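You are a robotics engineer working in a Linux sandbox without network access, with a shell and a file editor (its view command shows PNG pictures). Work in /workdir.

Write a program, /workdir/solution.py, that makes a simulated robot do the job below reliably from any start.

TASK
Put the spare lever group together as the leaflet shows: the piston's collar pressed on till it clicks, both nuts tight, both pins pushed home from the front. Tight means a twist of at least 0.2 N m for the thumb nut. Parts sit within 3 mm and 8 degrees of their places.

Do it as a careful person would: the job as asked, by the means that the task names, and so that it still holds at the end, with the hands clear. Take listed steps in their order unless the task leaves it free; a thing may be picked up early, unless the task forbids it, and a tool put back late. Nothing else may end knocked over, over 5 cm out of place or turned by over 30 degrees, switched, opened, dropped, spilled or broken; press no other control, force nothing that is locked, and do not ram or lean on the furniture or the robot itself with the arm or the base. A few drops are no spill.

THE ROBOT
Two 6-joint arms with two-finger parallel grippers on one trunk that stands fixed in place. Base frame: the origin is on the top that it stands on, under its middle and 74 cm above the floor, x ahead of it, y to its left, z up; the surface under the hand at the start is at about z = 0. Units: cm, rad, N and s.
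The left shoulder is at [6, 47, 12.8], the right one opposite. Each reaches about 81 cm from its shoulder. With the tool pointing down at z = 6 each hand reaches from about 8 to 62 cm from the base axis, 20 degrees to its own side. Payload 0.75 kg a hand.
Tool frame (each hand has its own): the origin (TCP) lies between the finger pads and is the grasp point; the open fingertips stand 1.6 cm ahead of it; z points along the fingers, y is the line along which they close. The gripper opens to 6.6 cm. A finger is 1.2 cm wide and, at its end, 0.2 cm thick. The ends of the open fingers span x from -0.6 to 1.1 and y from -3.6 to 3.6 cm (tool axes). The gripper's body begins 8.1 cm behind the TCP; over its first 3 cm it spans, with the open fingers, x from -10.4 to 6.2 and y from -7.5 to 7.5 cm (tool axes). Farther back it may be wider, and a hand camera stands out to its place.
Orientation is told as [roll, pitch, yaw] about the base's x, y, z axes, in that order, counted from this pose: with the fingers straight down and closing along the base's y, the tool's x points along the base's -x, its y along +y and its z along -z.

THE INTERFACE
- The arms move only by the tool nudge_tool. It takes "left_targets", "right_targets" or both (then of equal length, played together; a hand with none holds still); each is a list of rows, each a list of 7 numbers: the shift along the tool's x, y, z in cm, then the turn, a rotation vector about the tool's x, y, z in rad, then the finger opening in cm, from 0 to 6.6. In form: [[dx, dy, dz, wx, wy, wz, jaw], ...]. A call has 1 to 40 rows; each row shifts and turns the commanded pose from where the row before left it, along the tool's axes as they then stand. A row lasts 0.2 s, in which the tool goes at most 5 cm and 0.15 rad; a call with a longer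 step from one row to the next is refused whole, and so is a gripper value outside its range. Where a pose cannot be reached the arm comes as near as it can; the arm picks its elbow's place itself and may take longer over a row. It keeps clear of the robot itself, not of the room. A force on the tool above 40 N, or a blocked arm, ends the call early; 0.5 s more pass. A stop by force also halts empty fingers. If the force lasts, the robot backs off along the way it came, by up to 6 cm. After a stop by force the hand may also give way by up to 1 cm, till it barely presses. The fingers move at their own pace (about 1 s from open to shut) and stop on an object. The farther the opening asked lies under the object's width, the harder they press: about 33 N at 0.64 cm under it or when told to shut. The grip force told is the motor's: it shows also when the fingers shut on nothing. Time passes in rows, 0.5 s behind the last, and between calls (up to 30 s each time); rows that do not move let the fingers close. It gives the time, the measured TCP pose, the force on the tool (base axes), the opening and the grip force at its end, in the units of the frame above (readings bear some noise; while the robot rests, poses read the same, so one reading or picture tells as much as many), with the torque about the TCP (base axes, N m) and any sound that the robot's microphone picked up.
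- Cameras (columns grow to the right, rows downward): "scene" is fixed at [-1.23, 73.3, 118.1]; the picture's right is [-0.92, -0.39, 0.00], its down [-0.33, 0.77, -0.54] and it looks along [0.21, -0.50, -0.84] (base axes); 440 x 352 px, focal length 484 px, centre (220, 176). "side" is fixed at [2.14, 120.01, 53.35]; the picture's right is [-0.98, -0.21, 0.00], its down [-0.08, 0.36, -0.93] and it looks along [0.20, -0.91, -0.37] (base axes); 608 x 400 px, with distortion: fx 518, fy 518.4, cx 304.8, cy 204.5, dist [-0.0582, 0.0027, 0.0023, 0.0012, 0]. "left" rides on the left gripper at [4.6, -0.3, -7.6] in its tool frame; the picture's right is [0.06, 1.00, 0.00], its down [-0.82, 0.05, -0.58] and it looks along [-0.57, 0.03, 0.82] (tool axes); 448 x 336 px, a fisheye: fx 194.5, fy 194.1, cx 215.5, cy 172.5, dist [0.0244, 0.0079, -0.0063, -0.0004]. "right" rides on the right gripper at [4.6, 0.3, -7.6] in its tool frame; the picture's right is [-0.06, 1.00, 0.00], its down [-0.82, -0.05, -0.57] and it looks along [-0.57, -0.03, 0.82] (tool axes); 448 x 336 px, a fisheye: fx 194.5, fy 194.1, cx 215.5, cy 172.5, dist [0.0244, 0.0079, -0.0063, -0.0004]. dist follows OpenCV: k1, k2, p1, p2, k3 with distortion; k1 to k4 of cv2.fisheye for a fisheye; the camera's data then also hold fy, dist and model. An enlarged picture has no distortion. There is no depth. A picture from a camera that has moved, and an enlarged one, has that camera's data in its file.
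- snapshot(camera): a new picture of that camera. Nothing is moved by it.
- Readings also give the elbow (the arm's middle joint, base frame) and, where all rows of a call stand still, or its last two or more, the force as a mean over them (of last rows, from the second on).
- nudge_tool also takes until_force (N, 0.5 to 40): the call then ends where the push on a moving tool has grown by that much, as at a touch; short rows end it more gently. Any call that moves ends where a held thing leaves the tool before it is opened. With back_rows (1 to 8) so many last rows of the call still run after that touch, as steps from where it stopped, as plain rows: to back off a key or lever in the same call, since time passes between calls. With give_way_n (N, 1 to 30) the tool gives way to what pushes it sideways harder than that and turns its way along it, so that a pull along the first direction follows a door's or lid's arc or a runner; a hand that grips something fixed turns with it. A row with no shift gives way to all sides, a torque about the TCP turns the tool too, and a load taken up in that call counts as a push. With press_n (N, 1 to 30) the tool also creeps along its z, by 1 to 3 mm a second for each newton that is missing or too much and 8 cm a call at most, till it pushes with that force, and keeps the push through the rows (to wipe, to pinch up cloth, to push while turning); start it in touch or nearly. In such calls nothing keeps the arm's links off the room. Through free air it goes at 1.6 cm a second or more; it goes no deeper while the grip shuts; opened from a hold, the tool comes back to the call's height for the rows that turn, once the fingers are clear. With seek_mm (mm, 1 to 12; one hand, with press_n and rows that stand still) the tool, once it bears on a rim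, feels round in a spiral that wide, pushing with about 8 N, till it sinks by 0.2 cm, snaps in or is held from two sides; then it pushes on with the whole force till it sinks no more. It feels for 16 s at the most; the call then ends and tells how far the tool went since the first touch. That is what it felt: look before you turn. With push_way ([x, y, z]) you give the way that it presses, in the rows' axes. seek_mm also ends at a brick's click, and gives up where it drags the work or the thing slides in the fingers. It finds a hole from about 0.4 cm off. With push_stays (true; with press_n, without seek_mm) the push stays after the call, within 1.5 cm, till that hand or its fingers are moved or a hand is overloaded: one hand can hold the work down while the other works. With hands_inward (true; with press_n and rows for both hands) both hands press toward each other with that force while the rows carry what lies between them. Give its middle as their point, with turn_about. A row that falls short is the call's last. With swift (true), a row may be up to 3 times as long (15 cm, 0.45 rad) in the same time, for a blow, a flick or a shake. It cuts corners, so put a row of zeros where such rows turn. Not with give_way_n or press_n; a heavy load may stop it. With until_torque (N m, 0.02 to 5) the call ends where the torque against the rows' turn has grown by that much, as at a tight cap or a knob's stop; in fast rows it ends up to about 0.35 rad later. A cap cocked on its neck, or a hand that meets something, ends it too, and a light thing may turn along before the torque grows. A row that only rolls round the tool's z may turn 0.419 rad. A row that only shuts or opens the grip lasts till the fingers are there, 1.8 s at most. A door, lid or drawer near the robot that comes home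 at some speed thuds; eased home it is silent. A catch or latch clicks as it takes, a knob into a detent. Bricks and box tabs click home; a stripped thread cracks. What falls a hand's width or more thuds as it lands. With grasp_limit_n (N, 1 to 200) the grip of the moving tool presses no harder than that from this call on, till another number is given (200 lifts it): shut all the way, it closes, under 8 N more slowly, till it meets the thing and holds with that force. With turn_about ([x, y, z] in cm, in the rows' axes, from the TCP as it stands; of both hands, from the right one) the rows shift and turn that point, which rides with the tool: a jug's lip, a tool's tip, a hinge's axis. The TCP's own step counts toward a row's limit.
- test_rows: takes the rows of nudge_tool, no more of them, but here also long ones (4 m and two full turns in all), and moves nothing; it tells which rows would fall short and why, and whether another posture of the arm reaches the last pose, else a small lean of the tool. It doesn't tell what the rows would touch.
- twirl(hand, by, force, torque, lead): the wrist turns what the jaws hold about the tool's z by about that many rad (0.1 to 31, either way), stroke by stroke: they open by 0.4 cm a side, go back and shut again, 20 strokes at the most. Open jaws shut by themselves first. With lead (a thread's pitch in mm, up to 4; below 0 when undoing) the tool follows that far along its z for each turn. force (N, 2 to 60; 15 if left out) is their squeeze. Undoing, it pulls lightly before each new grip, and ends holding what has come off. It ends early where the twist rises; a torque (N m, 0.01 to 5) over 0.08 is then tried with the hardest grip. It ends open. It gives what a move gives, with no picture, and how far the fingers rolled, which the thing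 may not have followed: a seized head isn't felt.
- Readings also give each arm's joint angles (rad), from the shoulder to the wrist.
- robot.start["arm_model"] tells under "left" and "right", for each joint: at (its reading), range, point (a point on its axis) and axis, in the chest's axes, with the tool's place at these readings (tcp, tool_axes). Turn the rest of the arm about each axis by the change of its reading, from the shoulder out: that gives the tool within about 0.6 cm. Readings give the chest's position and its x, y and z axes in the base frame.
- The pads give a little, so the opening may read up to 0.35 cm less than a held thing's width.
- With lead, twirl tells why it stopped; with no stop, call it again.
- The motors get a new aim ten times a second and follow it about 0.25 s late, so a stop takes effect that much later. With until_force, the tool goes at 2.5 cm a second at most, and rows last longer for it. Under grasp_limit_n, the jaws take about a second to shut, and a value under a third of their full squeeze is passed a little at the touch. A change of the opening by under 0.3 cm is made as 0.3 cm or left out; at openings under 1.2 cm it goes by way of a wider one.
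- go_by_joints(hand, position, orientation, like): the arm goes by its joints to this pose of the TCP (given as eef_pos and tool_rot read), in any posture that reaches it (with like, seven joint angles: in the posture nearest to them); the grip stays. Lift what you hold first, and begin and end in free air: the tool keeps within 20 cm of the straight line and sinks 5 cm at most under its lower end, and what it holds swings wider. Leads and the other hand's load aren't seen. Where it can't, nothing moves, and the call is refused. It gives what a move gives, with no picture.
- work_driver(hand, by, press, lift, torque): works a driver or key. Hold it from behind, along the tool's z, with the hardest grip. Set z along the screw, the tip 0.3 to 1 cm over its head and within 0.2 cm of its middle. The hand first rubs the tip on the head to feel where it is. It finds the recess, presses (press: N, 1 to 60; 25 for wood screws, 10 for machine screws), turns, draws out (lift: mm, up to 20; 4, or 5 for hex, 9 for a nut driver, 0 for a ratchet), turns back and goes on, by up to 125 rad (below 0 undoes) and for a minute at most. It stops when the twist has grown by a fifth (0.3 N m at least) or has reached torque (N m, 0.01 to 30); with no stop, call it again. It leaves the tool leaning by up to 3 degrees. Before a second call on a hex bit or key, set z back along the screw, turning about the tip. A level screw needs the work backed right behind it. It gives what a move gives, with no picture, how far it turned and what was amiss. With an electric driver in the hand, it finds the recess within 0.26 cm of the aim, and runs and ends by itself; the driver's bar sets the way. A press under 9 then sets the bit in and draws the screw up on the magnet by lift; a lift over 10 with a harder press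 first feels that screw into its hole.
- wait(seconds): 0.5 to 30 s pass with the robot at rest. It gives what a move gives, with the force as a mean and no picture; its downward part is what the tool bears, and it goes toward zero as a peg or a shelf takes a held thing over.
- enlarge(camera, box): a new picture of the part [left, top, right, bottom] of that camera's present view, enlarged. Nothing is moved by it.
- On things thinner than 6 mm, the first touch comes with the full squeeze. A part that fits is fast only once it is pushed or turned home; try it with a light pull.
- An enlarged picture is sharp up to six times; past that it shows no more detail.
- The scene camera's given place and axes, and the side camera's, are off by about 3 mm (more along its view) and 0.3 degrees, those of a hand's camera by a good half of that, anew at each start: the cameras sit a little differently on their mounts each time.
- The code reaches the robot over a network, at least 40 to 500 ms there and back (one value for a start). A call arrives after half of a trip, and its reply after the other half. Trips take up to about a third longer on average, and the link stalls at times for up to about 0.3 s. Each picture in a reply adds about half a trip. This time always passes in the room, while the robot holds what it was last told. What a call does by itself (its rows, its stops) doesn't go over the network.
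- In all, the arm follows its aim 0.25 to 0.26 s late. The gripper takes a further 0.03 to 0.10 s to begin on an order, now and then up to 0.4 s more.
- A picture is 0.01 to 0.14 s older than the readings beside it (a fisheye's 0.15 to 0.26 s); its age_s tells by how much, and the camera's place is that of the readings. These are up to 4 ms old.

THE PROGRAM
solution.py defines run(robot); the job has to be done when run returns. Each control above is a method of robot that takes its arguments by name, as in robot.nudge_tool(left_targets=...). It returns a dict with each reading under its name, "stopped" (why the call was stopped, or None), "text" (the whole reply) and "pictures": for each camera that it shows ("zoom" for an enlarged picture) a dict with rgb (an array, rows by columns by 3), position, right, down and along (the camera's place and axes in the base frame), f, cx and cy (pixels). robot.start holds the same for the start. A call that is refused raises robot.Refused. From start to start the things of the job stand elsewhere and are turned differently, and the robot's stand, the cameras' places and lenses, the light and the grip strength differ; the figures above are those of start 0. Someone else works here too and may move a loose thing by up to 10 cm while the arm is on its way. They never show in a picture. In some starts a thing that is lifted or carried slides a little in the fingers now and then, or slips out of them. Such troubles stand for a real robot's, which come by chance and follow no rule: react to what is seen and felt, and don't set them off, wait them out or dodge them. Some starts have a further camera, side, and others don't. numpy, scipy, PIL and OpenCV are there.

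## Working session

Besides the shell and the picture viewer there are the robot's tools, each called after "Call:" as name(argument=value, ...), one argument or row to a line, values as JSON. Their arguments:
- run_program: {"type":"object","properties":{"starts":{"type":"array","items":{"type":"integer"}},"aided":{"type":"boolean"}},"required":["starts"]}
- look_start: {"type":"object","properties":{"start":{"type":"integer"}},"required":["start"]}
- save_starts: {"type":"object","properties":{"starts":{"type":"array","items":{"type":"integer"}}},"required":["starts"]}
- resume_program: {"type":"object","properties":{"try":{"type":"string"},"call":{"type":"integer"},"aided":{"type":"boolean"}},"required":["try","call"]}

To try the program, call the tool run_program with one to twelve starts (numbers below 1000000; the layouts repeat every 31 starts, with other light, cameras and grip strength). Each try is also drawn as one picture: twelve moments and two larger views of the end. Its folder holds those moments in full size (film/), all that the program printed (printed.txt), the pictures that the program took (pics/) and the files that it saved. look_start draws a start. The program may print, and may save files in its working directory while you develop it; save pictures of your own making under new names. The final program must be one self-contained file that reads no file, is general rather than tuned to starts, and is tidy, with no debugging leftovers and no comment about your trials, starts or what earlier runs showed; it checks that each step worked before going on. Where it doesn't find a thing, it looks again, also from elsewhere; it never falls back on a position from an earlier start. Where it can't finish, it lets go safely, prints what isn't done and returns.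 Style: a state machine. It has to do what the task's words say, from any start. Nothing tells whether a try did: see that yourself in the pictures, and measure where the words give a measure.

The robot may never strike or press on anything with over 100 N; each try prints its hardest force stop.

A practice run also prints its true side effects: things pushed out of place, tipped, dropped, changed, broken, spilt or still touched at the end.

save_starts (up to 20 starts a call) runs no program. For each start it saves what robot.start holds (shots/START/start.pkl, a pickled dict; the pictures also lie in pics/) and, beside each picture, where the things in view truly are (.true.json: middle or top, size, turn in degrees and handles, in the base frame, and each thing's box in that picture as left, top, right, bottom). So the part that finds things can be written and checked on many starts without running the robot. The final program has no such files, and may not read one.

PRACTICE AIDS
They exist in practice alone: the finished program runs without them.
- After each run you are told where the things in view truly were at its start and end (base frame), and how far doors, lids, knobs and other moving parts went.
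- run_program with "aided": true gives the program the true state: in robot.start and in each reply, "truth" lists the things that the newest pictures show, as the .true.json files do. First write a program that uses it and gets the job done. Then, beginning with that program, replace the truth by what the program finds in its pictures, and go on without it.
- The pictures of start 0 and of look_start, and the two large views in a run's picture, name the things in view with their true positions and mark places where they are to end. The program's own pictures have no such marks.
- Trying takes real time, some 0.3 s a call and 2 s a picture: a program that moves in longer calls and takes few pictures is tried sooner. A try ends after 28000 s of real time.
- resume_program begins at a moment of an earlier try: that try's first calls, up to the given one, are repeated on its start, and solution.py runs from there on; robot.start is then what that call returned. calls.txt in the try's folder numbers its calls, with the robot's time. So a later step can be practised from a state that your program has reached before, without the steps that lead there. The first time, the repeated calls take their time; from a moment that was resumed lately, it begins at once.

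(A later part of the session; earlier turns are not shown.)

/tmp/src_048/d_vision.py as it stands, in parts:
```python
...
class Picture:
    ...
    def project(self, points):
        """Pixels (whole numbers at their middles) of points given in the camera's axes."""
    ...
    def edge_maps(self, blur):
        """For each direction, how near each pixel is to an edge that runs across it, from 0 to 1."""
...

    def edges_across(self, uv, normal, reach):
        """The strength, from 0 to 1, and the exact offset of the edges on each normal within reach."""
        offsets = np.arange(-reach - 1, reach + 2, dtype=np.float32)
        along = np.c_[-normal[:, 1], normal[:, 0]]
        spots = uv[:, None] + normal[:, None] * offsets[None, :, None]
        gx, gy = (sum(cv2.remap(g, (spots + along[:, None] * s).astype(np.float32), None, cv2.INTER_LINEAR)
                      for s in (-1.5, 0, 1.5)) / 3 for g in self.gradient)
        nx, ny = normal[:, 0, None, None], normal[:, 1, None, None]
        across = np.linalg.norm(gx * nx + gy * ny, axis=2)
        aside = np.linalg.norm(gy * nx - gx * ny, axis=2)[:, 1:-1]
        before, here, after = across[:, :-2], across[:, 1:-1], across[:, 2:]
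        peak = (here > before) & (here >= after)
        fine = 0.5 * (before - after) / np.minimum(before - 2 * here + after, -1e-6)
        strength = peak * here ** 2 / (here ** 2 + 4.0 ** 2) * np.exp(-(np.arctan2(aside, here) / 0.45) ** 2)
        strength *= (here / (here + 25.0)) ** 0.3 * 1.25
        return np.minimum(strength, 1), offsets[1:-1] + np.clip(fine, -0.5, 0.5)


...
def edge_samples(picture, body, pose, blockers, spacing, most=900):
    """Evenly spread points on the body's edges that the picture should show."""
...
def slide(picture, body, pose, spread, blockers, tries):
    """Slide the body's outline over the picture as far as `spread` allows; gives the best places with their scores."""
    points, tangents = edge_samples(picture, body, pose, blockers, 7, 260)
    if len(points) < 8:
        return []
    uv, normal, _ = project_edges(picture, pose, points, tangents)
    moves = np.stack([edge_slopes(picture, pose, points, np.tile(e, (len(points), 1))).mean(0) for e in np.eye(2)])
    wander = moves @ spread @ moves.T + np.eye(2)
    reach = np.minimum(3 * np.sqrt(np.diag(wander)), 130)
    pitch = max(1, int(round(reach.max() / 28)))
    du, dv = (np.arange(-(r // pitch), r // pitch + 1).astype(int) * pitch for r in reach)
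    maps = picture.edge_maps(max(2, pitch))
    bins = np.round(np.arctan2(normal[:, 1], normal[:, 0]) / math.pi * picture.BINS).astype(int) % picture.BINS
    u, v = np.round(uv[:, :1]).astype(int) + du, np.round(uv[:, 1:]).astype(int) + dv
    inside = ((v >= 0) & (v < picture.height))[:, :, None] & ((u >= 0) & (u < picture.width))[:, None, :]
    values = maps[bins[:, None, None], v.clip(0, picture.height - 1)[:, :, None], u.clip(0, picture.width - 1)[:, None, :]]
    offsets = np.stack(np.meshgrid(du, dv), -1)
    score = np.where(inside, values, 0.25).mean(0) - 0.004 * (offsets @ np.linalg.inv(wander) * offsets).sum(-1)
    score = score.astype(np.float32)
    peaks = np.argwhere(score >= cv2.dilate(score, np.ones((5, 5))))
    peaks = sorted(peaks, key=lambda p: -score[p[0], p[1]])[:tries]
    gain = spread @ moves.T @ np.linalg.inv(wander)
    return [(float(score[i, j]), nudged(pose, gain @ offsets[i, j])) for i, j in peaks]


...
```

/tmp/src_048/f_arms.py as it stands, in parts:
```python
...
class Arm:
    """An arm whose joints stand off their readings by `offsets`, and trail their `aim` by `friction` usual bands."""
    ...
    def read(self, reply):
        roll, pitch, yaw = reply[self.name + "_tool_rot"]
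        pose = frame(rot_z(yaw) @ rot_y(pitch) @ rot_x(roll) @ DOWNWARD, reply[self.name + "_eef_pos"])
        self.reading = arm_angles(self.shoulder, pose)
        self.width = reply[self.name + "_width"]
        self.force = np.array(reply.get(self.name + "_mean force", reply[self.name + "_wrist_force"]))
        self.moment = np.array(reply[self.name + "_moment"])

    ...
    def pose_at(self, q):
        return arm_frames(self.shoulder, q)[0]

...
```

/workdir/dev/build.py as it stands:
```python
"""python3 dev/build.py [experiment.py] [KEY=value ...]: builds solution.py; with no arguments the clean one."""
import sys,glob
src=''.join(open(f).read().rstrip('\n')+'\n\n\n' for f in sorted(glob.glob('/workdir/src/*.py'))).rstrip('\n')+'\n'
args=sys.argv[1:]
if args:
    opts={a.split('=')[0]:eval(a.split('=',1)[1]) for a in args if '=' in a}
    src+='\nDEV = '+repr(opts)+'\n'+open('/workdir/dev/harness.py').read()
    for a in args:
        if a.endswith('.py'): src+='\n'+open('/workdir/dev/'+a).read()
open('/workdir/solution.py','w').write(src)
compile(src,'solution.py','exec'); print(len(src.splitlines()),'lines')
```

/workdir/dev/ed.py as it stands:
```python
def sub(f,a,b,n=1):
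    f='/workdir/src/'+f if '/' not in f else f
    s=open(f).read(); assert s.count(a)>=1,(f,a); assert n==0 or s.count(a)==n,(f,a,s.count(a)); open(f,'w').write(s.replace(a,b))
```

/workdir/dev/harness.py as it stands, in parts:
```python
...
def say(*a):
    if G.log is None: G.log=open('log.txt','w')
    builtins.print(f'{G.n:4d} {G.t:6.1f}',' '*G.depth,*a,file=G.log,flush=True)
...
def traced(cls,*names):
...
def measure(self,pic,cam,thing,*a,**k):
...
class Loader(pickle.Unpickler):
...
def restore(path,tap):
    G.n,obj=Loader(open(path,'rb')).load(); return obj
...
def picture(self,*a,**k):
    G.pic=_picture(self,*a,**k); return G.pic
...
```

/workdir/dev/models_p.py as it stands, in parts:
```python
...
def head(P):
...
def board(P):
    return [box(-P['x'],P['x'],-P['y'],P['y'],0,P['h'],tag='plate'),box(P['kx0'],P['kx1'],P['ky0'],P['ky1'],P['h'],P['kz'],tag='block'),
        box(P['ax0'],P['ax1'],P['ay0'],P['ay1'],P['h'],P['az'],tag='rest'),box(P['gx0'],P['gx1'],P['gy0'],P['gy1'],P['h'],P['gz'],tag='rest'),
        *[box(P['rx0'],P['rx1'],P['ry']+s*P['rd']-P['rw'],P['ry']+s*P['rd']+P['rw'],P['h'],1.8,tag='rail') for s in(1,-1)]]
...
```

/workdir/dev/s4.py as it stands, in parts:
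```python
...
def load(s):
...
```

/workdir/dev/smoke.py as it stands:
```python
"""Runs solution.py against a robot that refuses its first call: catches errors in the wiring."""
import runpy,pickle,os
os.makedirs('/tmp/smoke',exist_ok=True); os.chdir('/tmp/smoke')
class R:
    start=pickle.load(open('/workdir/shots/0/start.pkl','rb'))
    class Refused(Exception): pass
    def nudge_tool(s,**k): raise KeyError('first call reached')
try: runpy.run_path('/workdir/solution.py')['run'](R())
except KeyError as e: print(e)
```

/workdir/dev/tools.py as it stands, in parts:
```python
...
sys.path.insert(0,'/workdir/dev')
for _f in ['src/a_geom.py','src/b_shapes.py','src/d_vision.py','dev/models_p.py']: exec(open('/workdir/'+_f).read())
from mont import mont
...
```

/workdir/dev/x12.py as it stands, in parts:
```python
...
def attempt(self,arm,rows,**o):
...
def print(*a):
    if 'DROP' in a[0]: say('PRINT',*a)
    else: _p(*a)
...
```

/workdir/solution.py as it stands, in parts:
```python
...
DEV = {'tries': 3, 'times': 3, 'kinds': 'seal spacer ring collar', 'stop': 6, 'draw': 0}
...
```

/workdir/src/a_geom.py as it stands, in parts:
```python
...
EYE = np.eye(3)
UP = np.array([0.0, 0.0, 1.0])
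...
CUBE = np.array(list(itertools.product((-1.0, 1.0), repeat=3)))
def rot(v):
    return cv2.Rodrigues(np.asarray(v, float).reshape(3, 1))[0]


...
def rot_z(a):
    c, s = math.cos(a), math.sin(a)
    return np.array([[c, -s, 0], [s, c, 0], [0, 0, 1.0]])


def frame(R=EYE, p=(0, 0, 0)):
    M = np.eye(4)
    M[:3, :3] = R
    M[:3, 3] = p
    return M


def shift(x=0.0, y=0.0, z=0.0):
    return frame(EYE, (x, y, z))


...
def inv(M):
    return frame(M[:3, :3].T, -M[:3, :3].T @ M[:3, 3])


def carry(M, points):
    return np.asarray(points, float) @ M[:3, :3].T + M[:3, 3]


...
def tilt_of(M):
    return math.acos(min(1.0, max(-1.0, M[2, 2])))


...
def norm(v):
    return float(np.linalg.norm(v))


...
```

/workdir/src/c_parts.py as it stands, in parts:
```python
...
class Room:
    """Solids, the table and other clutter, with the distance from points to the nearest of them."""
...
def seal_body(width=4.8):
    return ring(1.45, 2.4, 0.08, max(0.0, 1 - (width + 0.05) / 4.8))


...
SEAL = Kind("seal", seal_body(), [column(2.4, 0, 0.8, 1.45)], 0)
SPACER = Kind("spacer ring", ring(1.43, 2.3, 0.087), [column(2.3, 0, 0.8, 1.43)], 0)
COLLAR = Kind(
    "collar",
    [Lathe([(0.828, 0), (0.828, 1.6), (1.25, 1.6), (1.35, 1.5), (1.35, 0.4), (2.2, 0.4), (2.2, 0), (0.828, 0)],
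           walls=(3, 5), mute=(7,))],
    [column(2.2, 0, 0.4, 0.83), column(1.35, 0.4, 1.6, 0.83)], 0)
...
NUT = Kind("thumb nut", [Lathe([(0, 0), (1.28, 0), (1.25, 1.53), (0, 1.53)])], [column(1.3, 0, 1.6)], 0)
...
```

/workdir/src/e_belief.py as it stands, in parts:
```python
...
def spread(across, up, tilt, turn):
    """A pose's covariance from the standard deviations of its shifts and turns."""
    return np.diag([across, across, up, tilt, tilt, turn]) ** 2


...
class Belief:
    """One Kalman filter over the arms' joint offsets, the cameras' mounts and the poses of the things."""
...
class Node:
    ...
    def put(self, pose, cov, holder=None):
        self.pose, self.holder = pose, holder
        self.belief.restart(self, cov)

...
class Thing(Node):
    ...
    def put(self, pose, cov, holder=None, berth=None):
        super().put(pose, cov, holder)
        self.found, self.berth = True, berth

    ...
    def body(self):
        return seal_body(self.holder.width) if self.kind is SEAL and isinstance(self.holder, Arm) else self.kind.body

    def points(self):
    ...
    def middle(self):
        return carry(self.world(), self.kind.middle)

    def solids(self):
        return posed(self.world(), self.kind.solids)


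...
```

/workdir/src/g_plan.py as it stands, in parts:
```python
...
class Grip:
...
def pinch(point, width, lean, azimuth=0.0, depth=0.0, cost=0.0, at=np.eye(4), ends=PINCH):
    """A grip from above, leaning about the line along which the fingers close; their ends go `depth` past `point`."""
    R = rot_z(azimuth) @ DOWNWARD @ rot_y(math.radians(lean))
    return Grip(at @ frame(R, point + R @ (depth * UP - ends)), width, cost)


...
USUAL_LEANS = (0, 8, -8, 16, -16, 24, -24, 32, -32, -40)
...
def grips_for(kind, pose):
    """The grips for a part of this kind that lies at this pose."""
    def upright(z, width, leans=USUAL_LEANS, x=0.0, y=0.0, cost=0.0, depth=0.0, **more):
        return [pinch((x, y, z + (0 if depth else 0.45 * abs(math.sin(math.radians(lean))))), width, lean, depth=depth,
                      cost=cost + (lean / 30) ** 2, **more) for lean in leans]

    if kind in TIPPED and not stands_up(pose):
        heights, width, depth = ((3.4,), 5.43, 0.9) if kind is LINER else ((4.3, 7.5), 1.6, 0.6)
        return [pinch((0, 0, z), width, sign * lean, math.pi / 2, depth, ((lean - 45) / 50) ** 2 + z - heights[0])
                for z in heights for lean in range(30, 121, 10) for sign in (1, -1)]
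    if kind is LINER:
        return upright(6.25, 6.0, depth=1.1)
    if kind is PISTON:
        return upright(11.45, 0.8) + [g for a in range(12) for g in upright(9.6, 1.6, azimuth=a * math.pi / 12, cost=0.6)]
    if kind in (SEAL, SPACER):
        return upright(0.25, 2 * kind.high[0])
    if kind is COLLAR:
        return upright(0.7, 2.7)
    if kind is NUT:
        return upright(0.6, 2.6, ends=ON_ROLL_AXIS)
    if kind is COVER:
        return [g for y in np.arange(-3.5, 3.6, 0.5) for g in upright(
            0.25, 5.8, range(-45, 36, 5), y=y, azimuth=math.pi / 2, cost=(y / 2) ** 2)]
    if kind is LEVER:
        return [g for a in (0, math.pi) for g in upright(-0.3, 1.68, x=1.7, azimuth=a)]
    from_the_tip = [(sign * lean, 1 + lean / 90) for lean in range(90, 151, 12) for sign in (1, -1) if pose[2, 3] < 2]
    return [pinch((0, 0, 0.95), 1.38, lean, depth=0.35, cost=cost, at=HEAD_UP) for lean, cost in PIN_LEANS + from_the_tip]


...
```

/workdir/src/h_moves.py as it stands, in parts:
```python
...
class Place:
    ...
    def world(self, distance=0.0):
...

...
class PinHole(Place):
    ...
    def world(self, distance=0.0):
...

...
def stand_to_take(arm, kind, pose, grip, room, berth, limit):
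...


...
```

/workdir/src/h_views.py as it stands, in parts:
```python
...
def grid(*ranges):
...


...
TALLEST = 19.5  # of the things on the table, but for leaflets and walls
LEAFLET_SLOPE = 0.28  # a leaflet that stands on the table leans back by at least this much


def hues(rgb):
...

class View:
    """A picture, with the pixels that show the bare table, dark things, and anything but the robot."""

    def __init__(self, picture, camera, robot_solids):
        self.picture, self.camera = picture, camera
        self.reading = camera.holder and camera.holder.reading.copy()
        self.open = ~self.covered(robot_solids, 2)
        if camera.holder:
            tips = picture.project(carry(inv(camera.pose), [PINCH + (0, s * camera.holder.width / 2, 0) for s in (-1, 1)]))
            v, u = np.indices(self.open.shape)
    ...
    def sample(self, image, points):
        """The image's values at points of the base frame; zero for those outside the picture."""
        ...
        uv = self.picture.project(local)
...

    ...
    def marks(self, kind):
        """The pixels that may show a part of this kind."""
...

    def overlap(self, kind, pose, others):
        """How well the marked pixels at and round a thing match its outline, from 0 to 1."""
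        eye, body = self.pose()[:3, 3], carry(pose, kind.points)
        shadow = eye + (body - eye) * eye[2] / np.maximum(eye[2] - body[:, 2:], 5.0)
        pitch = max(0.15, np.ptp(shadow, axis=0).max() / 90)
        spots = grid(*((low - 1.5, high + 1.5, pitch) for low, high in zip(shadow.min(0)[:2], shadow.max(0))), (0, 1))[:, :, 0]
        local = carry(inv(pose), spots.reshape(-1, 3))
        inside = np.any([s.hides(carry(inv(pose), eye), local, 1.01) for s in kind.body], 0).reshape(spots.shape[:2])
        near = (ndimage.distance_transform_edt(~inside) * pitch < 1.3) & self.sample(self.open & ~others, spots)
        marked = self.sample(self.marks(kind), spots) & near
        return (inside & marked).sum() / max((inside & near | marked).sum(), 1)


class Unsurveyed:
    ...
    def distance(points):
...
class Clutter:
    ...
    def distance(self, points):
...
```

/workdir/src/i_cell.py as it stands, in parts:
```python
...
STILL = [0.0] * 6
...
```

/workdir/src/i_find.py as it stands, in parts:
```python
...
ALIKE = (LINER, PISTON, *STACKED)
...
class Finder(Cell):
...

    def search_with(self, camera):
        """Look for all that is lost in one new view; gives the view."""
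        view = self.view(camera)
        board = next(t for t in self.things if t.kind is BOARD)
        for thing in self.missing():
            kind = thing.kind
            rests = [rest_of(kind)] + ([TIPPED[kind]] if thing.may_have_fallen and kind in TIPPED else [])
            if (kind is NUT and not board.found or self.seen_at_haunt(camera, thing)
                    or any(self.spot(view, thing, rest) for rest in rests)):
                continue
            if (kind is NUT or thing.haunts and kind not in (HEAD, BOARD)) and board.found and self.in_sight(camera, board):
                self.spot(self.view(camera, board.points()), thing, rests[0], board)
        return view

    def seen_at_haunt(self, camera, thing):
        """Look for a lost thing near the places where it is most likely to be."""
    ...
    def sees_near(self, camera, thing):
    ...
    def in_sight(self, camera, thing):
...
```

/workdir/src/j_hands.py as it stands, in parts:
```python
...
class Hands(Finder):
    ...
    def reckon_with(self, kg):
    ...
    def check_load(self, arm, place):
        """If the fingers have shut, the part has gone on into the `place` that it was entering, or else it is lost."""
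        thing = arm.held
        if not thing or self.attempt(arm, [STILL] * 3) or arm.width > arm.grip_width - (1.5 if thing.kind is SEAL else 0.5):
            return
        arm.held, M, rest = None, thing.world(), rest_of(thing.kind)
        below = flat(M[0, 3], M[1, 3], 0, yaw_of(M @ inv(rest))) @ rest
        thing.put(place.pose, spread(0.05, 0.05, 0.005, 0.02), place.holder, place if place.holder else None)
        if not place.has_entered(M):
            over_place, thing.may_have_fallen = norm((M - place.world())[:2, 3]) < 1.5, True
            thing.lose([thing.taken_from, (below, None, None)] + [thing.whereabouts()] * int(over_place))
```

```bash
cd /workdir && cat dev/ed.py && cp -r src /tmp/src_0640 && python3 - <<'E'
exec(open('dev/ed.py').read())
sub('d_vision.py','''    def edges_across(self, uv, normal, reach):''','''    def edge_nearness(self, uv, normal, blur):
        """How near each of these pixels is to an edge across its normal; middling for those outside the picture."""
        bins = np.round(np.arctan2(normal[..., 1], normal[..., 0]) / math.pi * self.BINS).astype(int) % self.BINS
        u, v = np.moveaxis(np.round(uv).astype(int), -1, 0)
        inside = (v >= 0) & (v < self.height) & (u >= 0) & (u < self.width)
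        return np.where(inside, self.edge_maps(blur)[bins, v * inside, u * inside], 0.25)

    def edges_across(self, uv, normal, reach):''')
sub('d_vision.py','''    maps = picture.edge_maps(max(2, pitch))
    bins = np.round(np.arctan2(normal[:, 1], normal[:, 0]) / math.pi * picture.BINS).astype(int) % picture.BINS
    u, v = np.round(uv[:, :1]).astype(int) + du, np.round(uv[:, 1:]).astype(int) + dv
    inside = ((v >= 0) & (v < picture.height))[:, :, None] & ((u >= 0) & (u < picture.width))[:, None, :]
    values = maps[bins[:, None, None], v.clip(0, picture.height - 1)[:, :, None], u.clip(0, picture.width - 1)[:, None, :]]
    offsets = np.stack(np.meshgrid(du, dv), -1)
    score = np.where(inside, values, 0.25).mean(0) - 0.004 * (offsets @ np.linalg.inv(wander) * offsets).sum(-1)
    score = score.astype(np.float32)
''','''    offsets = np.stack(np.meshgrid(du, dv), -1)
    nearness = picture.edge_nearness(uv[:, None, None] + offsets, normal[:, None, None], max(2, pitch))
    score = (nearness.mean(0) - 0.004 * (offsets @ np.linalg.inv(wander) * offsets).sum(-1)).astype(np.float32)
''')
sub('h_views.py','''class View:
    """A picture, with''','''def perches(kind, support, solids):
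    """The poses in which a round part comes to rest on a `support` or leans on it, among these solids."""
    pitch, points = 0.3, support.points()
    low, high = points.min(0) - 2 * kind.high[0], points.max(0) + 2 * kind.high[0]
    spots = grid((low[0], high[0], pitch), (low[1], high[1], pitch), (0, 1))[:, :, 0]
    tops = np.zeros(spots.shape[:2])
    for at, size in solids:
        under = Room([(at, size)], table=False).distance(spots.reshape(-1, 3) + UP * at[2, 3]) <= 0
        tops = np.maximum(tops, under.reshape(tops.shape) * carry(at, CUBE * size[:3])[:, 2].max())
    sole = kind.points[kind.points[:, 2] < 0.05]
    lifts = np.array([np.max([np.roll(tops, -np.round(p[:2] / pitch).astype(int), (0, 1)) - p[2] for p in sole @ R.T], 0)
                      for R in TILTS])
    spots[..., 2], tilts = lifts.min(0), TILTS[lifts.argmin(0)]
    resting = (spots[..., 2] > 0.1) & (tilts[..., 2, 2] > TILTS[-1, 2, 2] + 0.01)
    return np.array([frame(R, spot) for R, spot in zip(tilts[resting], spots[resting])])


class View:
    """A picture, with''')
sub('h_views.py','''LEAFLET_SLOPE = 0.28  # a leaflet that stands on the table leans back by at least this much
''','''LEAFLET_SLOPE = 0.28  # a leaflet that stands on the table leans back by at least this much
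TILTS = np.array([EYE] + [rot(rot_z(a)[:, 0] * tilt) for tilt in np.arange(1, 9) * 0.1 for a in np.arange(16) * math.pi / 8])
''')
sub('h_views.py','''    def overlap(self, kind, pose, others):''','''    def likeliest(self, kind, poses):
        """The few of these poses, well apart, at which a part's edges and its marks show best."""
        back = inv(self.pose())
        points, tangents = edge_samples(self.picture, kind.body, back @ shift(*poses[:, :3, 3].mean(0)), (), 4, 70)

        def placed(local):
            return local @ poses[:, :3, :3].transpose(0, 2, 1) + poses[:, None, :3, 3]

        uv, ahead = (self.picture.project(carry(back, placed(p))) for p in (points, points + 0.01 * tangents))
        nearness = self.picture.edge_nearness(uv, (ahead - uv)[..., ::-1] * (-1, 1), 3)
        marked = self.sample(self.marks(kind) & self.open, placed(kind.points[::5] * (0.85, 0.85, 1)))
        scores, picked = nearness.sum(1) / max(len(points), 1) * marked.mean(1), []
        while scores.max() > 0.3 and len(picked) < 3:
            picked.append(poses[scores.argmax()])
            scores[np.linalg.norm(poses[:, :3, 3] - picked[-1][:3, 3], axis=1) < 1.5] = 0
        return picked

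    def overlap(self, kind, pose, others):''')
sub('i_find.py','''    def search_with(self, camera):''','''    def spot_perched(self, camera, thing):
        """Look for a fallen part that lies on one of the things in sight, or leans on it."""
        kind, known = thing.kind, [t for t in self.things if not t.lost]
        axes = np.array([t.middle()[:2] for t in known if t.kind in ALIKE]).reshape(-1, 2)
        for support in [t for t in known if not t.holder and self.in_sight(camera, t)]:
            view = self.view(camera, (support.points()[::5, None] + 2 * kind.high[0] * CUBE * (1, 1, 0)).reshape(-1, 3))
            if not self.measure(view.picture, camera, support, 0.3):
                continue
            poses = perches(kind, support, [s for t in known for s in t.solids()])
            poses = poses[(np.linalg.norm(poses[:, None, :2, 3] - axes, axis=2) > 1.2).all(1)]
            for pose in view.likeliest(kind, poses):
                thing.put(pose, spread(0.3, 0.25, 0.1, 0.01))
                if self.sees_near(camera, thing):
                    return True
                thing.found = False
        return False

    def search_with(self, camera):''')
sub('i_find.py','''            if (kind is NUT and not board.found or self.seen_at_haunt(camera, thing)
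                    or any(''','''            if (kind is NUT and not board.found or thing.may_have_fallen and kind in ALIKE and self.spot_perched(camera, thing)
                    or self.seen_at_haunt(camera, thing) or any(''')
E
ls runs/069_start252/*.pkl runs/069_start255/*.pkl runs/069_start257/*.pkl runs/069_start258/*.pkl runs/069_start259/*.pkl runs/069_start260/*.pkl runs/069_start261/*.pkl | tr '\n' ' '; grep -a -n "DROP\|CHECKPOINT t" runs/069_start252/log.txt
```

```text
def sub(f,a,b,n=1):
    f='/workdir/src/'+f if '/' not in f else f
    s=open(f).read(); assert s.count(a)>=1,(f,a); assert n==0 or s.count(a)==n,(f,a,s.count(a)); open(f,'w').write(s.replace(a,b))
runs/069_start252/calls.pkl runs/069_start252/ck_00.pkl runs/069_start252/ck_01.pkl runs/069_start252/ck_02.pkl runs/069_start252/ck_t170.pkl runs/069_start252/ck_t260.pkl runs/069_start252/ck_t343.pkl runs/069_start252/ck_t428.pkl runs/069_start255/calls.pkl runs/069_start255/ck_00.pkl runs/069_start255/ck_01.pkl runs/069_start255/ck_02.pkl runs/069_start255/ck_t234.pkl runs/069_start255/ck_t256.pkl runs/069_start255/ck_t279.pkl runs/069_start255/ck_t309.pkl runs/069_start255/ck_t339.pkl runs/069_start257/calls.pkl runs/069_start257/ck_00.pkl runs/069_start257/ck_01.pkl runs/069_start257/ck_02.pkl runs/069_start257/ck_03.pkl runs/069_start257/ck_04.pkl runs/069_start257/ck_05.pkl runs/069_start257/ck_t175.pkl runs/069_start257/ck_t197.pkl runs/069_start257/ck_t222.pkl runs/069_start257/ck_t254.pkl runs/069_start257/ck_t276.pkl runs/069_start257/ck_t299.pkl runs/069_start257/ck_t370.pkl runs/069_start257/ck_t393.pkl runs/069_start257/ck_t415.pkl runs/069_start257/ck_t474.pkl runs/069_start257/ck_t499.pkl runs/069_start257/ck_t583.pkl runs/069_start257/ck_t664.pkl runs/069_start257/ck_t749.pkl runs/069_start258/calls.pkl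 runs/069_start258/ck_00.pkl runs/069_start258/ck_01.pkl runs/069_start258/ck_02.pkl runs/069_start258/ck_03.pkl runs/069_start258/ck_04.pkl runs/069_start258/ck_05.pkl runs/069_start258/ck_t174.pkl runs/069_start258/ck_t194.pkl runs/069_start258/ck_t215.pkl runs/069_start258/ck_t229.pkl runs/069_start258/ck_t282.pkl runs/069_start258/ck_t305.pkl runs/069_start258/ck_t327.pkl runs/069_start258/ck_t389.pkl runs/069_start258/ck_t413.pkl runs/069_start258/ck_t437.pkl runs/069_start258/ck_t496.pkl runs/069_start258/ck_t593.pkl runs/069_start258/ck_t681.pkl runs/069_start258/ck_t771.pkl runs/069_start259/calls.pkl runs/069_start259/ck_00.pkl runs/069_start259/ck_01.pkl runs/069_start259/ck_02.pkl runs/069_start259/ck_t173.pkl runs/069_start259/ck_t195.pkl runs/069_start259/ck_t293.pkl runs/069_start259/ck_t391.pkl runs/069_start259/ck_t490.pkl runs/069_start260/calls.pkl runs/069_start260/ck_00.pkl runs/069_start260/ck_01.pkl runs/069_start260/ck_02.pkl runs/069_start260/ck_t179.pkl runs/069_start260/ck_t199.pkl runs/069_start260/ck_t292.pkl runs/069_start260/ck_t380.pkl runs/069_start260/ck_t472.pkl runs/069_start261/calls.pkl runs/069_start261/ck_00.pkl runs/069_start261/ck_01.pkl runs/069_start261/ck_02.pkl runs/069_start261/ck_03.pkl runs/069_start261/ck_t172.pkl runs/069_start261/ck_t191.pkl runs/069_start261/ck_t210.pkl runs/069_start261/ck_t267.pkl runs/069_start261/ck_t296.pkl runs/069_start261/ck_t410.pkl runs/069_start261/ck_t518.pkl runs/069_start261/ck_t628.pkl 391: 170  221.8     DROPPED seal 16 [34.28 10.31 20.96]
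393: 170  221.8  CHECKPOINT t170 170
394: 170  221.8  PRINT Trouble while trying to put the first seal on: the left arm DROP
619: 260  285.1  CHECKPOINT t260 260
844: 343  338.4  CHECKPOINT t343 343
1070: 428  393.6  CHECKPOINT t428 428
```

```bash
cd /workdir && cat > dev/x13.py <<'E'
# resume from whichever of several checkpoints matches robot.start; stop one step later
traced(Finder,'spot_perched')
_lk=View.likeliest
def likeliest(self,kind,poses):
    t0=time.process_time(); r=_lk(self,kind,poses)
    say('   likeliest',len(poses),[(p[:3,3].round(1).tolist(),round(math.degrees(tilt_of(p)))) for p in r],f'cpu {time.process_time()-t0:.1f}')
    return r
View.likeliest=likeliest
_run0=run
def run(robot):
    if DEV.get('among'):
        import glob
        def off(p):
            j=Loader(open(p,'rb')).load()[1]
            return sum(norm(Arm(a.name,robot.start,Belief()).reading-a.reading) if 0 else norm(np.array(robot.start[a.name+'_eef_pos'])-a.pose_at(a.reading)[:3,3]) for a in j.cell.arms)
        ps=['/workdir/runs/%s_start%s/ck_%s.pkl'%tuple(a.split(':')) for a in DEV['among'].split()]
        DEV['from_']=min(ps,key=off); say('FROM',DEV['from_'],off(DEV['from_']))
        DEV['stop']=sum(s.done for s in Loader(open(DEV['from_'],'rb')).load()[1].steps)+DEV.get('more',1)
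    _run0(robot)
E
python3 dev/build.py x7.py x13.py tries=4 "among='069:252:t170 069:255:t256 069:257:t499 069:258:t496 069:259:t195 069:260:t199 069:261:t296 069:257:t222'" && python3 dev/smoke.py 2>&1 | tail -3; sed -n 1,60p src/f_arms.py | grep -n "reading" 
```

```text
3064 lines
[170] T: put the first seal on: 'first call reached'
[170] Not done: put the first seal on; put the spacer ring on; put the second seal on; put the collar on; press
calls 170 t 0 real 0 cpu 1
45:    """An arm whose joints stand off their readings by `offsets`, and trail their `aim` by `friction` usual bands."""
```

Call:
resume_program(
  try="069_start252",
  call=170,
  aided=true,
)

```text
start 252: the program ran to its end; ended at 265 s after 9 calls; force stops 0; side effects: none; picture: runs/070_start252/film.png
truly, at the start (base frame, cm): spare group head middle [30.5, 7.2, 7.9], turned -99.0 degrees; cylinder liner middle [44.3, 16.4, 3.2], turned -71.0 degrees; piston middle [49.2, 34.8, 6.4], turned -64.0 degrees; piston seal middle [23.7, 31.1, 0.4], turned 146.0 degrees; piston seal middle [17.0, 0.6, 0.4], turned -157.0 degrees; spacer ring middle [45.0, 5.6, 0.4], turned 44.0 degrees; cylinder cover middle [27.8, -16.8, 2.3], turned -109.0 degrees; hand lever middle [36.5, -26.8, 3.9], turned -109.0 degrees; cross pin middle [27.4, -26.8, 3.4], turned -109.0 degrees; cross pin middle [25.8, -31.5, 3.4], turned -109.0 degrees; piston collar middle [32.0, 26.3, 0.8], turned 108.0 degrees; thumb nut middle [18.2, -23.1, 1.6], turned -109.0 degrees; thumb nut middle [16.3, -28.8, 1.6], turned -109.0 degrees; parts board middle [28.0, -23.8, 2.4], turned -109.0 degrees; lever group leaflet middle [62.7, -1.2, 13.3], turned -91.0 degrees; mill crank middle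 [41.6, 49.2, 16.3], turned -90.0 degrees
truly, at the end (base frame, cm): spare group head middle [30.5, 7.2, 7.9], turned -99.0 degrees; cylinder liner middle [31.1, 11.2, 6.4], turned -79.0 degrees; piston middle [31.1, 11.1, 9.4], turned 81.0 degrees; piston seal middle [23.7, 31.1, 0.4], turned 146.0 degrees; piston seal middle [28.5, 5.0, 1.8], turned 133.0 degrees; spacer ring middle [45.0, 5.6, 0.4], turned 44.0 degrees; cylinder cover middle [27.8, -16.8, 2.3], turned -109.0 degrees; hand lever middle [36.5, -26.8, 3.9], turned -109.0 degrees; cross pin middle [27.4, -26.8, 3.4], turned -109.0 degrees; cross pin middle [25.8, -31.5, 3.4], turned -109.0 degrees; piston collar middle [32.0, 26.3, 0.8], turned 108.0 degrees; thumb nut middle [18.2, -23.1, 1.6], turned -109.0 degrees; thumb nut middle [16.3, -28.8, 1.6], turned -109.0 degrees; mill crank middle [41.6, 49.2, 16.3], turned -90.0 degrees; crank nut middle [41.6, 53.4, 16.3], turned -90.0 degrees; mill hopper middle [41.6, 53.4, 11.5], turned -90.0 degrees
[177] T: put the first seal on: no grip for the seal
[177] T: put the first seal on: no grip for the seal
[177] T: put the first seal on: no grip for the seal
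[177] T: put the first seal on: no grip for the seal
[179] Not done: put the first seal on; put the spacer ring on; put the second seal on; put the collar on; press
calls 179 t 264.8 real 145 cpu 59
```

```bash
cd /workdir && grep -av "^ *[0-9]* *[0-9.]* *\. " runs/070_start252/log.txt | cut -c1-220 | head -40; ls runs/070_start252/
```

```text
   0    0.0  FROM /workdir/runs/069_start252/ck_t170.pkl 0.04414213562373179
 170    0.0  STATE recover | put the first seal on | real 75 cpu 1
 170    0.0  check_load(left,_)
 171  223.0  retreat(left)
 172  224.3   withdraw(left,_)
 173  226.1  check_load(right,_)
 173  226.1  retreat(right)
 173  226.1  STATE search | put the first seal on | real 76 cpu 1
 173  226.1  search()
 174  228.1   search_with(left)
 175  228.1    spot_perched(left,seal)
 176  228.1       see group head OK score 0.73 n 331 chi 4.1 off [-0.06  0.09 -0.02] [-0.2 -0.1 -0.2] sd 0.11 err [ 0.39 -0.07  0.03] tilt 0.1/0 yaw -99.2/-99.0 cpu 0.2
 176  228.1        likeliest 3067 [([29.0, 5.1, 1.2], 0)] cpu 0.1
 177  228.1       see seal OK score 0.69 n 263 chi 0.7 off [-0.16  0.19  0.08] [0.5 0.1 0.1] sd 0.34 err [ 0.46 -0.08 -0.12] tilt 0.5/180 yaw 0.0/133.0 cpu 0.2
 177  228.1     -> True
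 177  228.1  STATE fetch | put the first seal on | real 78 cpu 1
 177  228.1  STATE make_room | put the first seal on | real 93 cpu 16
 177  228.1  TRACE make_room
 177  228.1  CHECKPOINT t177 177
 177  228.1  PRINT Trouble while trying to put the first seal on: no grip for the seal
 177  228.1  STATE recover | put the first seal on | real 93 cpu 16
 177  228.1  check_load(left,_)
 177  228.1  retreat(left)
 177  228.1  check_load(right,_)
 177  228.1  retreat(right)
 177  228.1  STATE fetch | put the first seal on | real 93 cpu 16
 177  228.1  STATE make_room | put the first seal on | real 108 cpu 30
 177  228.1  TRACE make_room
 177  228.1  CHECKPOINT t177 177
 177  228.1  PRINT Trouble while trying to put the first seal on: no grip for the seal
 177  228.1  STATE recover | put the first seal on | real 108 cpu 30
 177  228.1  check_load(left,_)
 177  228.1  retreat(left)
 177  228.1  check_load(right,_)
 177  228.1  retreat(right)
 177  228.1  STATE fetch | put the first seal on | real 108 cpu 30
 177  228.1  STATE make_room | put the first seal on | real 123 cpu 45
 177  228.1  TRACE make_room
 177  228.1  CHECKPOINT t177 177
 177  228.1  PRINT Trouble while trying to put the first seal on: no grip for the seal
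calls.pkl
calls.txt
ck_t177.pkl
film
film.png
log.txt
pics
printed.txt
solution.py
v0176.jpg
v0177.jpg
```

```bash
cd /workdir && cat dev/off.py | head -30; sed -n 40,213p src/f_arms.py
```

```text
"""Offline planning on saved starts."""
import sys,glob,json,pickle,time
src=''.join(open(f).read()+'\n\n' for f in sorted(glob.glob('/workdir/src/*.py')))
DEV={'draw':0}
exec(compile(src,'src','exec')); exec(open('/workdir/dev/harness.py').read())
G.log=open('/tmp/off.log','w')
class Fake:
    def __init__(s,i): s.start=pickle.load(open(f'/workdir/shots/{i}/start.pkl','rb'))
def truths(i):
    return list({(t['name'],tuple(t['centre'])):t for f in glob.glob(f'/workdir/shots/{i}/pics/*.true.json') for t in json.load(open(f))['things']}.values())
def load_pic(path):
    d=json.load(open(path+'.json')); d['rgb']=np.array(Image.open(path+'.png').convert('RGB')); return d
    """How far friction lets each joint trail its aim; at the shoulder that grows with the weight that it bears."""
    return np.radians([0.14, 0.21 + 0.0194 * wrist_reach(q), 0.43, 0.13, 0.22, 0.16])


class Arm:
    """An arm whose joints stand off their readings by `offsets`, and trail their `aim` by `friction` usual bands."""

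    USUAL_SAG = np.radians([0.2, 0.4, 0.4, 0.2, 0.3, 0.2])

    def __init__(self, name, start, belief):
        self.name, self.belief = name, belief
        self.shoulder = np.round(start["chest position"], 1) + start["arm_model"][name]["point"][1]
        self.offsets, self.slot = np.zeros(6), belief.enrol(self)
        belief.restart(self, np.diag([0.02, 0.015, 0.02, 0.045, 0.035, 0.035]) ** 2)
        self.jaw, self.held, self.grip_width, self.lane, self.payload = JAW_MAX, None, 0.0, UP, 0.0
        self.read(start)
        self.friction, self.drag_cov = np.ones(6), np.zeros((12, 12))
        self.drag_cov[6:, 6:] = np.diag([0.2, 0.08, 0.2, 0.2, 0.2, 0.2]) ** 2 + 0.1 ** 2
        self.forget_aim()
        self.camera = Camera(belief, name, start["pictures"][name], self)
        self.fingers = Node(belief, np.eye(4), spread(0.03, 0.03, 0.004, 0.004), self)

    def read(self, reply):
        roll, pitch, yaw = reply[self.name + "_tool_rot"]
        pose = frame(rot_z(yaw) @ rot_y(pitch) @ rot_x(roll) @ DOWNWARD, reply[self.name + "_eef_pos"])
        self.reading = arm_angles(self.shoulder, pose)
        self.width = reply[self.name + "_width"]
        self.force = np.array(reply.get(self.name + "_mean force", reply[self.name + "_wrist_force"]))
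        self.moment = np.array(reply[self.name + "_moment"])

    @property
    def q(self):
        return self.reading + self.offsets

    def band(self, q):
        return self.friction * usual_band(q)

    def pose_at(self, q):
        return arm_frames(self.shoulder, q)[0]

    def world(self):
        return self.pose_at(self.q)

    def slopes(self, point):
        slopes = np.zeros((6, len(self.belief.cov)))
        _, points, axes = arm_frames(self.shoulder, self.q)
        slopes[:, self.slot] = np.vstack([np.cross(axes, point - np.array(points)).T, np.transpose(axes)])
        return slopes

    def correct(self, step):
        self.offsets = self.offsets + step

    def burden(self, q):
        """What the shoulder bears of the arm's own weight and of the payload that plans reckon with, in kg cm."""
        outward = math.cos(q[1] + q[2]) * math.cos(q[3]) * math.sin(q[4]) + math.sin(q[1] + q[2]) * math.cos(q[4])
        return (2.2 + self.payload) * wrist_reach(q) + (0.4 + self.payload) * outward * (HAND + PINCH[2])

    def excess(self, q):
        """The share of the slack that a posture uses up: at a joint, near the waist, with the elbow out, or in strength."""
        reading = q - self.offsets
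        outward = UPPER_ARM * math.sin(q[1]) * math.sin(q[0]) * np.sign(self.shoulder[1])
        return max((np.maximum(JOINT_LOW - reading, reading - JOINT_HIGH) / JOINT_SLACK).max(),
                   (WRIST_FROM_WAIST - wrist_reach(q)) / 3, outward - ELBOW_OUTWARD, (self.burden(q) - SHOULDER_LIFTS) / 5)

    def reach(self, pose, slack=0.0):
        """The joint angles for a true pose, or None if they would use more than this share of the slack."""
        q = arm_angles(self.shoulder, pose)
        return q if self.excess(q) <= slack else None

    def outline_at(self, q, width):
        """Points on the fingers, on the rest of the hand and along the arm's middle line, in the base frame."""
        pose, points, _ = arm_frames(self.shoulder, q)
        links = np.vstack([np.linspace(points[1], points[2], 7)[4:], np.linspace(points[2], points[3], 9)])
        return carry(pose, finger_points(width)), carry(pose, PALM_SKIN), links

    def solids(self):
        pose, points, _ = arm_frames(self.shoulder, self.q)
        solids = posed(pose, PALM + [block(-2.9, 2.5, -6.1, 6.1, -7.7, 1.6)])
        for a, b in ((points[1], points[2]), (points[2], points[3])):
            solids.append(column(5.0, -4.0, norm(b - a) + 3.0, at=frame(turn_onto(UP, unit(b - a)), a)))
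        return solids

    def jacobian(self, point):
        return self.slopes(point)[:, self.slot]

    def forget_aim(self):
        """After a move that the robot ended itself, the aim is only known to lie within the band."""
        self.aim, self.way = self.reading.copy(), np.zeros(6)
        self.drag_cov[:6] = self.drag_cov[:, :6] = 0
        self.drag_cov[:6, :6] = np.diag(self.band(self.q) ** 2)

    def lose_aim(self):
        """After a move that fell short, the aim may be anywhere near."""
        self.forget_aim()
        self.doubt_aim([3.0] * 6)

    def doubt_aim(self, degrees):
        self.drag_cov[:6, :6] += np.diag(np.radians(degrees) ** 2)

    def rows_through(self, postures, speed):
        """Rows along straight lines in joint space, with the aim of each joint that moves led by its friction."""
        here = self.reading
        aims = [self.pose_at(self.aim)]
        for q in postures:
            change = q - self.offsets - here
            self.way = np.sign(change) * (np.abs(change) > 3e-4)
            lead = self.way * self.band(q)
            for count in itertools.count(max(1, int(np.abs(change).max() / 0.14))):
                t = np.arange(1, count + 1) / count
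                t = t if count < 4 or len(postures) > 4 else t - 0.1 * np.sin(2 * math.pi * t)
                leg = [self.pose_at(here + change * s + lead) for s in t]
                steps = [gap(a, b) for a, b in zip([self.pose_at(here + lead)] + leg, leg)]
                if all(norm(s[:3]) < speed and norm(s[3:]) < 0.135 for s in steps):
                    break
            aims, here = aims + leg, here + change
            self.aim = here + lead
        return rows_between(aims)

    def rows_to_rest(self):
        """A row that takes the friction's lead out of the aim, so that the joints do not creep on."""
        led, self.aim = self.aim, self.reading.copy()
        return rows_between([self.pose_at(led), self.pose_at(self.aim)])

    def scatter(self):
        """The covariance by which the joints' aim differs from call to call."""
        back = np.linalg.inv(self.jacobian(self.world()[:3, 3]))
        return back @ spread(0.06, 0.06, 0.002, 0.002) @ back.T

    def book(self, far, free):
        """Learn from where the joints came to rest: each one that was driven trails its aim by its band."""
        scatter = self.scatter()
        self.drag_cov[:6, :6] += scatter * (0.08 if free else 0.4) + far * np.diag(self.USUAL_SAG ** 2)
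        self.drag_cov[6:, 6:] += far * np.diag([0.12, 0.05, 0.12, 0.12, 0.12, 0.12]) ** 2
        driven = self.way != 0
        if driven.any():
            H = np.c_[np.eye(6), -np.diag(self.way * usual_band(self.q))][driven]
            gain = self.drag_cov @ H.T @ np.linalg.inv(H @ self.drag_cov @ H.T + scatter[driven][:, driven])
            step = gain @ (self.reading - self.aim + self.way * self.band(self.q))[driven]
            self.drag_cov -= gain @ H @ self.drag_cov
            self.aim = self.aim + step[:6]
            self.friction = np.clip(self.friction + step[6:] * free, 0.4, 1.9)

    def step_toward(self, goal, point, way, along):
        """The posture that brings `point` surest onto its goal; friction holds the joints that are not driven.

        `along` is the error along `way` that is as bad as half a millimetre across it.
        """
        here = self.world()
        spot = carry(here, point)
        weights = np.zeros((6, 6))
        weights[:3, :3] = (EYE - np.outer(way, way)) / 0.05 + np.outer(way, way) / along
        weights[3:, 3:] = EYE / 0.009
        slopes = weights @ self.jacobian(spot)
        wanted = weights @ np.r_[carry(goal, point) - spot, gap(here, goal)[3:]]
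        scatter, usual = self.scatter(), usual_band(self.q)
        shaken = np.clip(1 - 0.6 * self.band(self.q) / np.sqrt(np.diag(scatter)), 0, 1)
        options = []
        for used in itertools.product((False, True), repeat=6):
            used, change = np.array(used), np.zeros(6)
            change[used] = np.linalg.lstsq(slopes[:, used], wanted, rcond=None)[0]
            H = slopes @ (np.c_[np.eye(6), -np.diag(np.sign(change) * usual)] * used[:, None])
            S = slopes * np.where(used, 1, shaken)
            doubt = np.trace(H @ self.drag_cov @ H.T + S @ scatter @ S.T)
            options.append((norm(slopes @ change - wanted) ** 2 + doubt, change))
        return self.q + min(options, key=lambda o: o[0])[1]


def rows_between(poses):
    """The rows that take the tool from the first pose through the others."""
    steps = []
    for a, b in zip(poses, poses[1:]):
        count = int(max(norm(gap(a, b)[:3]) / 4.8, norm(gap(a, b)[3:]) / 0.148)) + 1
        steps += [inv(blend(a, b, i / count)) @ blend(a, b, (i + 1) / count) for i in range(count)]
    return [[*map(float, s[:3, 3]), *map(float, rotvec(s[:3, :3]))] for s in steps]
```

```bash
cd /workdir && cat > dev/pe.py <<'E'
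exec(open('/workdir/dev/off.py').read())
import random
def fam(kind):
    w=2*kind.high[0] if kind is not COLLAR else 2.7; z=0.25 if kind is not COLLAR else 0.7
    def up(z,width,leans,y=0.0,at=np.eye(4)): return [pinch((0,y,z+0.45*abs(math.sin(math.radians(l)))),width,l,at=at) for l in leans]
    F={'usual':up(z,w,USUAL_LEANS),'steep':up(z,w,(40,48,56,-48))}
    if kind is not COLLAR: F['wall']=up(0.25,0.95,(0,16,-16,32,-32,45),y=1.925)
    return F
rng=np.random.default_rng(0); tot={}
for s in (252,255,257,258,259,260,261,263):
    job=restore(f'/workdir/runs/069_start{s}/ck_02.pkl',None); cell=job.cell
    for kind in (SEAL,COLLAR):
        thing=next(t for t in cell.things if t.kind is kind); known=[t for t in cell.things if t is not thing]
        P=perches(kind,job.head,[x for t in known for x in t.solids()])
        loc=np.array([carry(inv(job.head.world()),p[:3,3]) for p in P]); P=P[(np.linalg.norm(loc[:,:2],axis=1)>1.2)&(loc[:,2]<11)]
        rooms=cell.rooms(thing); cell.reckon_with(0.1)
        for p in P[rng.permutation(len(P))[:10]]:
            res=[k for k,gs in fam(kind).items() if any(stand_to_take(arm,kind,p,g,room,None,9.0) for g in gs for arm,room in rooms.items())]
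            print(s,kind.name,carry(inv(job.head.world()),p[:3,3]).round(1),round(math.degrees(tilt_of(p))),res,flush=True) if 'usual' not in res else 0
            key=(kind.name,res[0] if res else None); tot[key]=tot.get(key,0)+1
print(tot)
E
time python3 dev/pe.py
```

```text
252 seal [ 7.4 -1.   1.2] 0 ['wall']
252 seal [ 5.7 -3.8  2.1] 23 ['wall']
255 collar [14.5  3.8  1. ] 29 []
255 collar [16.6 -2.4  0.6] 17 []
257 collar [8.7 1.4 1.2] 0 ['steep']
257 collar [6.6 1.1 1.2] 0 []
257 collar [19.7  2.5  0.6] 17 []
258 seal [ 7.2 -0.9  1.2] 0 ['wall']
259 seal [6.2 0.2 2.2] 23 []
259 seal [8.6 5.4 1.2] 0 ['steep', 'wall']
259 collar [8.4 0.5 1.2] 0 []
259 collar [6.4 2.5 1.2] 0 []
260 seal [10.8  6.6  1. ] 23 []
260 seal [2.7 7.6 1.6] 40 []
260 collar [13.2  3.6  1.2] 0 []
260 collar [ 5.7 -2.1  1.2] 0 []
260 collar [ 6.6 -2.   1.2] 0 ['steep']
260 collar [5.3 6.5 0.8] 17 []
261 seal [-16.9   0.2   0.5] 11 []
261 seal [-6.4  1.9  2.3] 40 []
261 collar [-7.6  0.8  0.9] 23 []
263 seal [ 8.7 -1.8  1.2] 0 ['wall']
263 collar [ 6.5 -1.5  1.2] 0 []
263 collar [ 8.3 -0.1  1.2] 0 []
{('seal', 'usual'): 70, ('seal', 'wall'): 4, ('collar', 'usual'): 66, ('collar', None): 12, ('collar', 'steep'): 2, ('seal', None): 5, ('seal', 'steep'): 1}
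real	0m44.739s
user	0m43.845s
sys	0m0.384s
```

```bash
cd /workdir && python3 - <<'E'
exec(open('dev/ed.py').read())
sub('g_plan.py','''    if kind in (SEAL, SPACER):
        return upright(0.25, 2 * kind.high[0])
    if kind is COLLAR:
        return upright(0.7, 2.7)
''','''    perched = pose[2, 3] > 0.1
    if kind in (SEAL, SPACER):
        by_its_wall = upright(0.25, kind.high[0] - 1.44, (0, 16, -16, 32, -32, 45), y=kind.high[0] / 2 + 0.72, cost=2.0)
        return upright(0.25, 2 * kind.high[0]) + by_its_wall * int(perched)
    if kind is COLLAR:
        return upright(0.7, 2.7, USUAL_LEANS + (40, 48, 56) * int(perched))
''')
sub('e_belief.py','''        return seal_body(self.holder.width) if self.kind is SEAL and isinstance(self.holder, Arm) else self.kind.body
''','''        squashed = self.kind is SEAL and isinstance(self.holder, Arm) and self.holder.grip_width > 3
        return seal_body(self.holder.width) if squashed else self.kind.body
''')
sub('j_hands.py','''        if not thing or self.attempt(arm, [STILL] * 3) or arm.width > arm.grip_width - (1.5 if thing.kind is SEAL else 0.5):
            return
''','''        if (not thing or self.attempt(arm, [STILL] * 3)
                or arm.width > max(arm.grip_width - (1.5 if thing.kind is SEAL else 0.5), 0.2)):
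            return
''')
E
python3 dev/build.py x7.py x13.py tries=4 "among='069:252:t170 069:255:t256 069:257:t499 069:258:t496 069:259:t195 069:260:t199 069:261:t296 069:257:t222'"
```

```text
3068 lines
```

Call:
resume_program(
  try="069_start252",
  call=170,
  aided=true,
)

```text
start 252: the program ran to its end; ended at 319 s after 64 calls; force stops 0; side effects: none; picture: runs/071_start252/film.png
truly, at the start (base frame, cm): spare group head middle [30.5, 7.2, 7.9], turned -99.0 degrees; cylinder liner middle [44.3, 16.4, 3.2], turned -71.0 degrees; piston middle [49.2, 34.8, 6.4], turned -64.0 degrees; piston seal middle [23.7, 31.1, 0.4], turned 146.0 degrees; piston seal middle [17.0, 0.6, 0.4], turned -157.0 degrees; spacer ring middle [45.0, 5.6, 0.4], turned 44.0 degrees; cylinder cover middle [27.8, -16.8, 2.3], turned -109.0 degrees; hand lever middle [36.5, -26.8, 3.9], turned -109.0 degrees; cross pin middle [27.4, -26.8, 3.4], turned -109.0 degrees; cross pin middle [25.8, -31.5, 3.4], turned -109.0 degrees; piston collar middle [32.0, 26.3, 0.8], turned 108.0 degrees; thumb nut middle [18.2, -23.1, 1.6], turned -109.0 degrees; thumb nut middle [16.3, -28.8, 1.6], turned -109.0 degrees; parts board middle [28.0, -23.8, 2.4], turned -109.0 degrees; lever group leaflet middle [62.7, -1.2, 13.3], turned -91.0 degrees; mill crank middle [41.6, 49.2, 16.3], turned -90.0 degrees
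truly, at the end (base frame, cm): spare group head middle [30.5, 7.2, 7.9], turned -99.0 degrees; cylinder liner middle [31.1, 11.2, 6.4], turned -80.0 degrees; piston middle [31.1, 11.1, 9.4], turned 81.0 degrees; piston seal middle [23.7, 31.1, 0.4], turned 146.0 degrees; piston seal middle [31.1, 11.2, 5.8], turned -161.0 degrees; spacer ring middle [45.0, 5.6, 0.4], turned 44.0 degrees; cylinder cover middle [27.8, -16.8, 2.3], turned -109.0 degrees; hand lever middle [36.5, -26.8, 3.9], turned -109.0 degrees; cross pin middle [27.4, -26.8, 3.4], turned -109.0 degrees; cross pin middle [25.8, -31.5, 3.4], turned -109.0 degrees; piston collar middle [32.0, 26.3, 0.8], turned 108.0 degrees; thumb nut middle [18.2, -23.1, 1.6], turned -109.0 degrees; thumb nut middle [16.3, -28.8, 1.6], turned -109.0 degrees; lever group leaflet middle [62.7, -1.2, 13.3], turned -91.0 degrees; parts board middle [28.0, -23.8, 2.4], turned -109.0 degrees; mill crank middle [41.6, 49.2, 16.3], turned -90.0 degrees
[234] Not done: put the spacer ring on; put the second seal on; put the collar on; press the collar till it cli
calls 234 t 318.9 real 60 cpu 13
```

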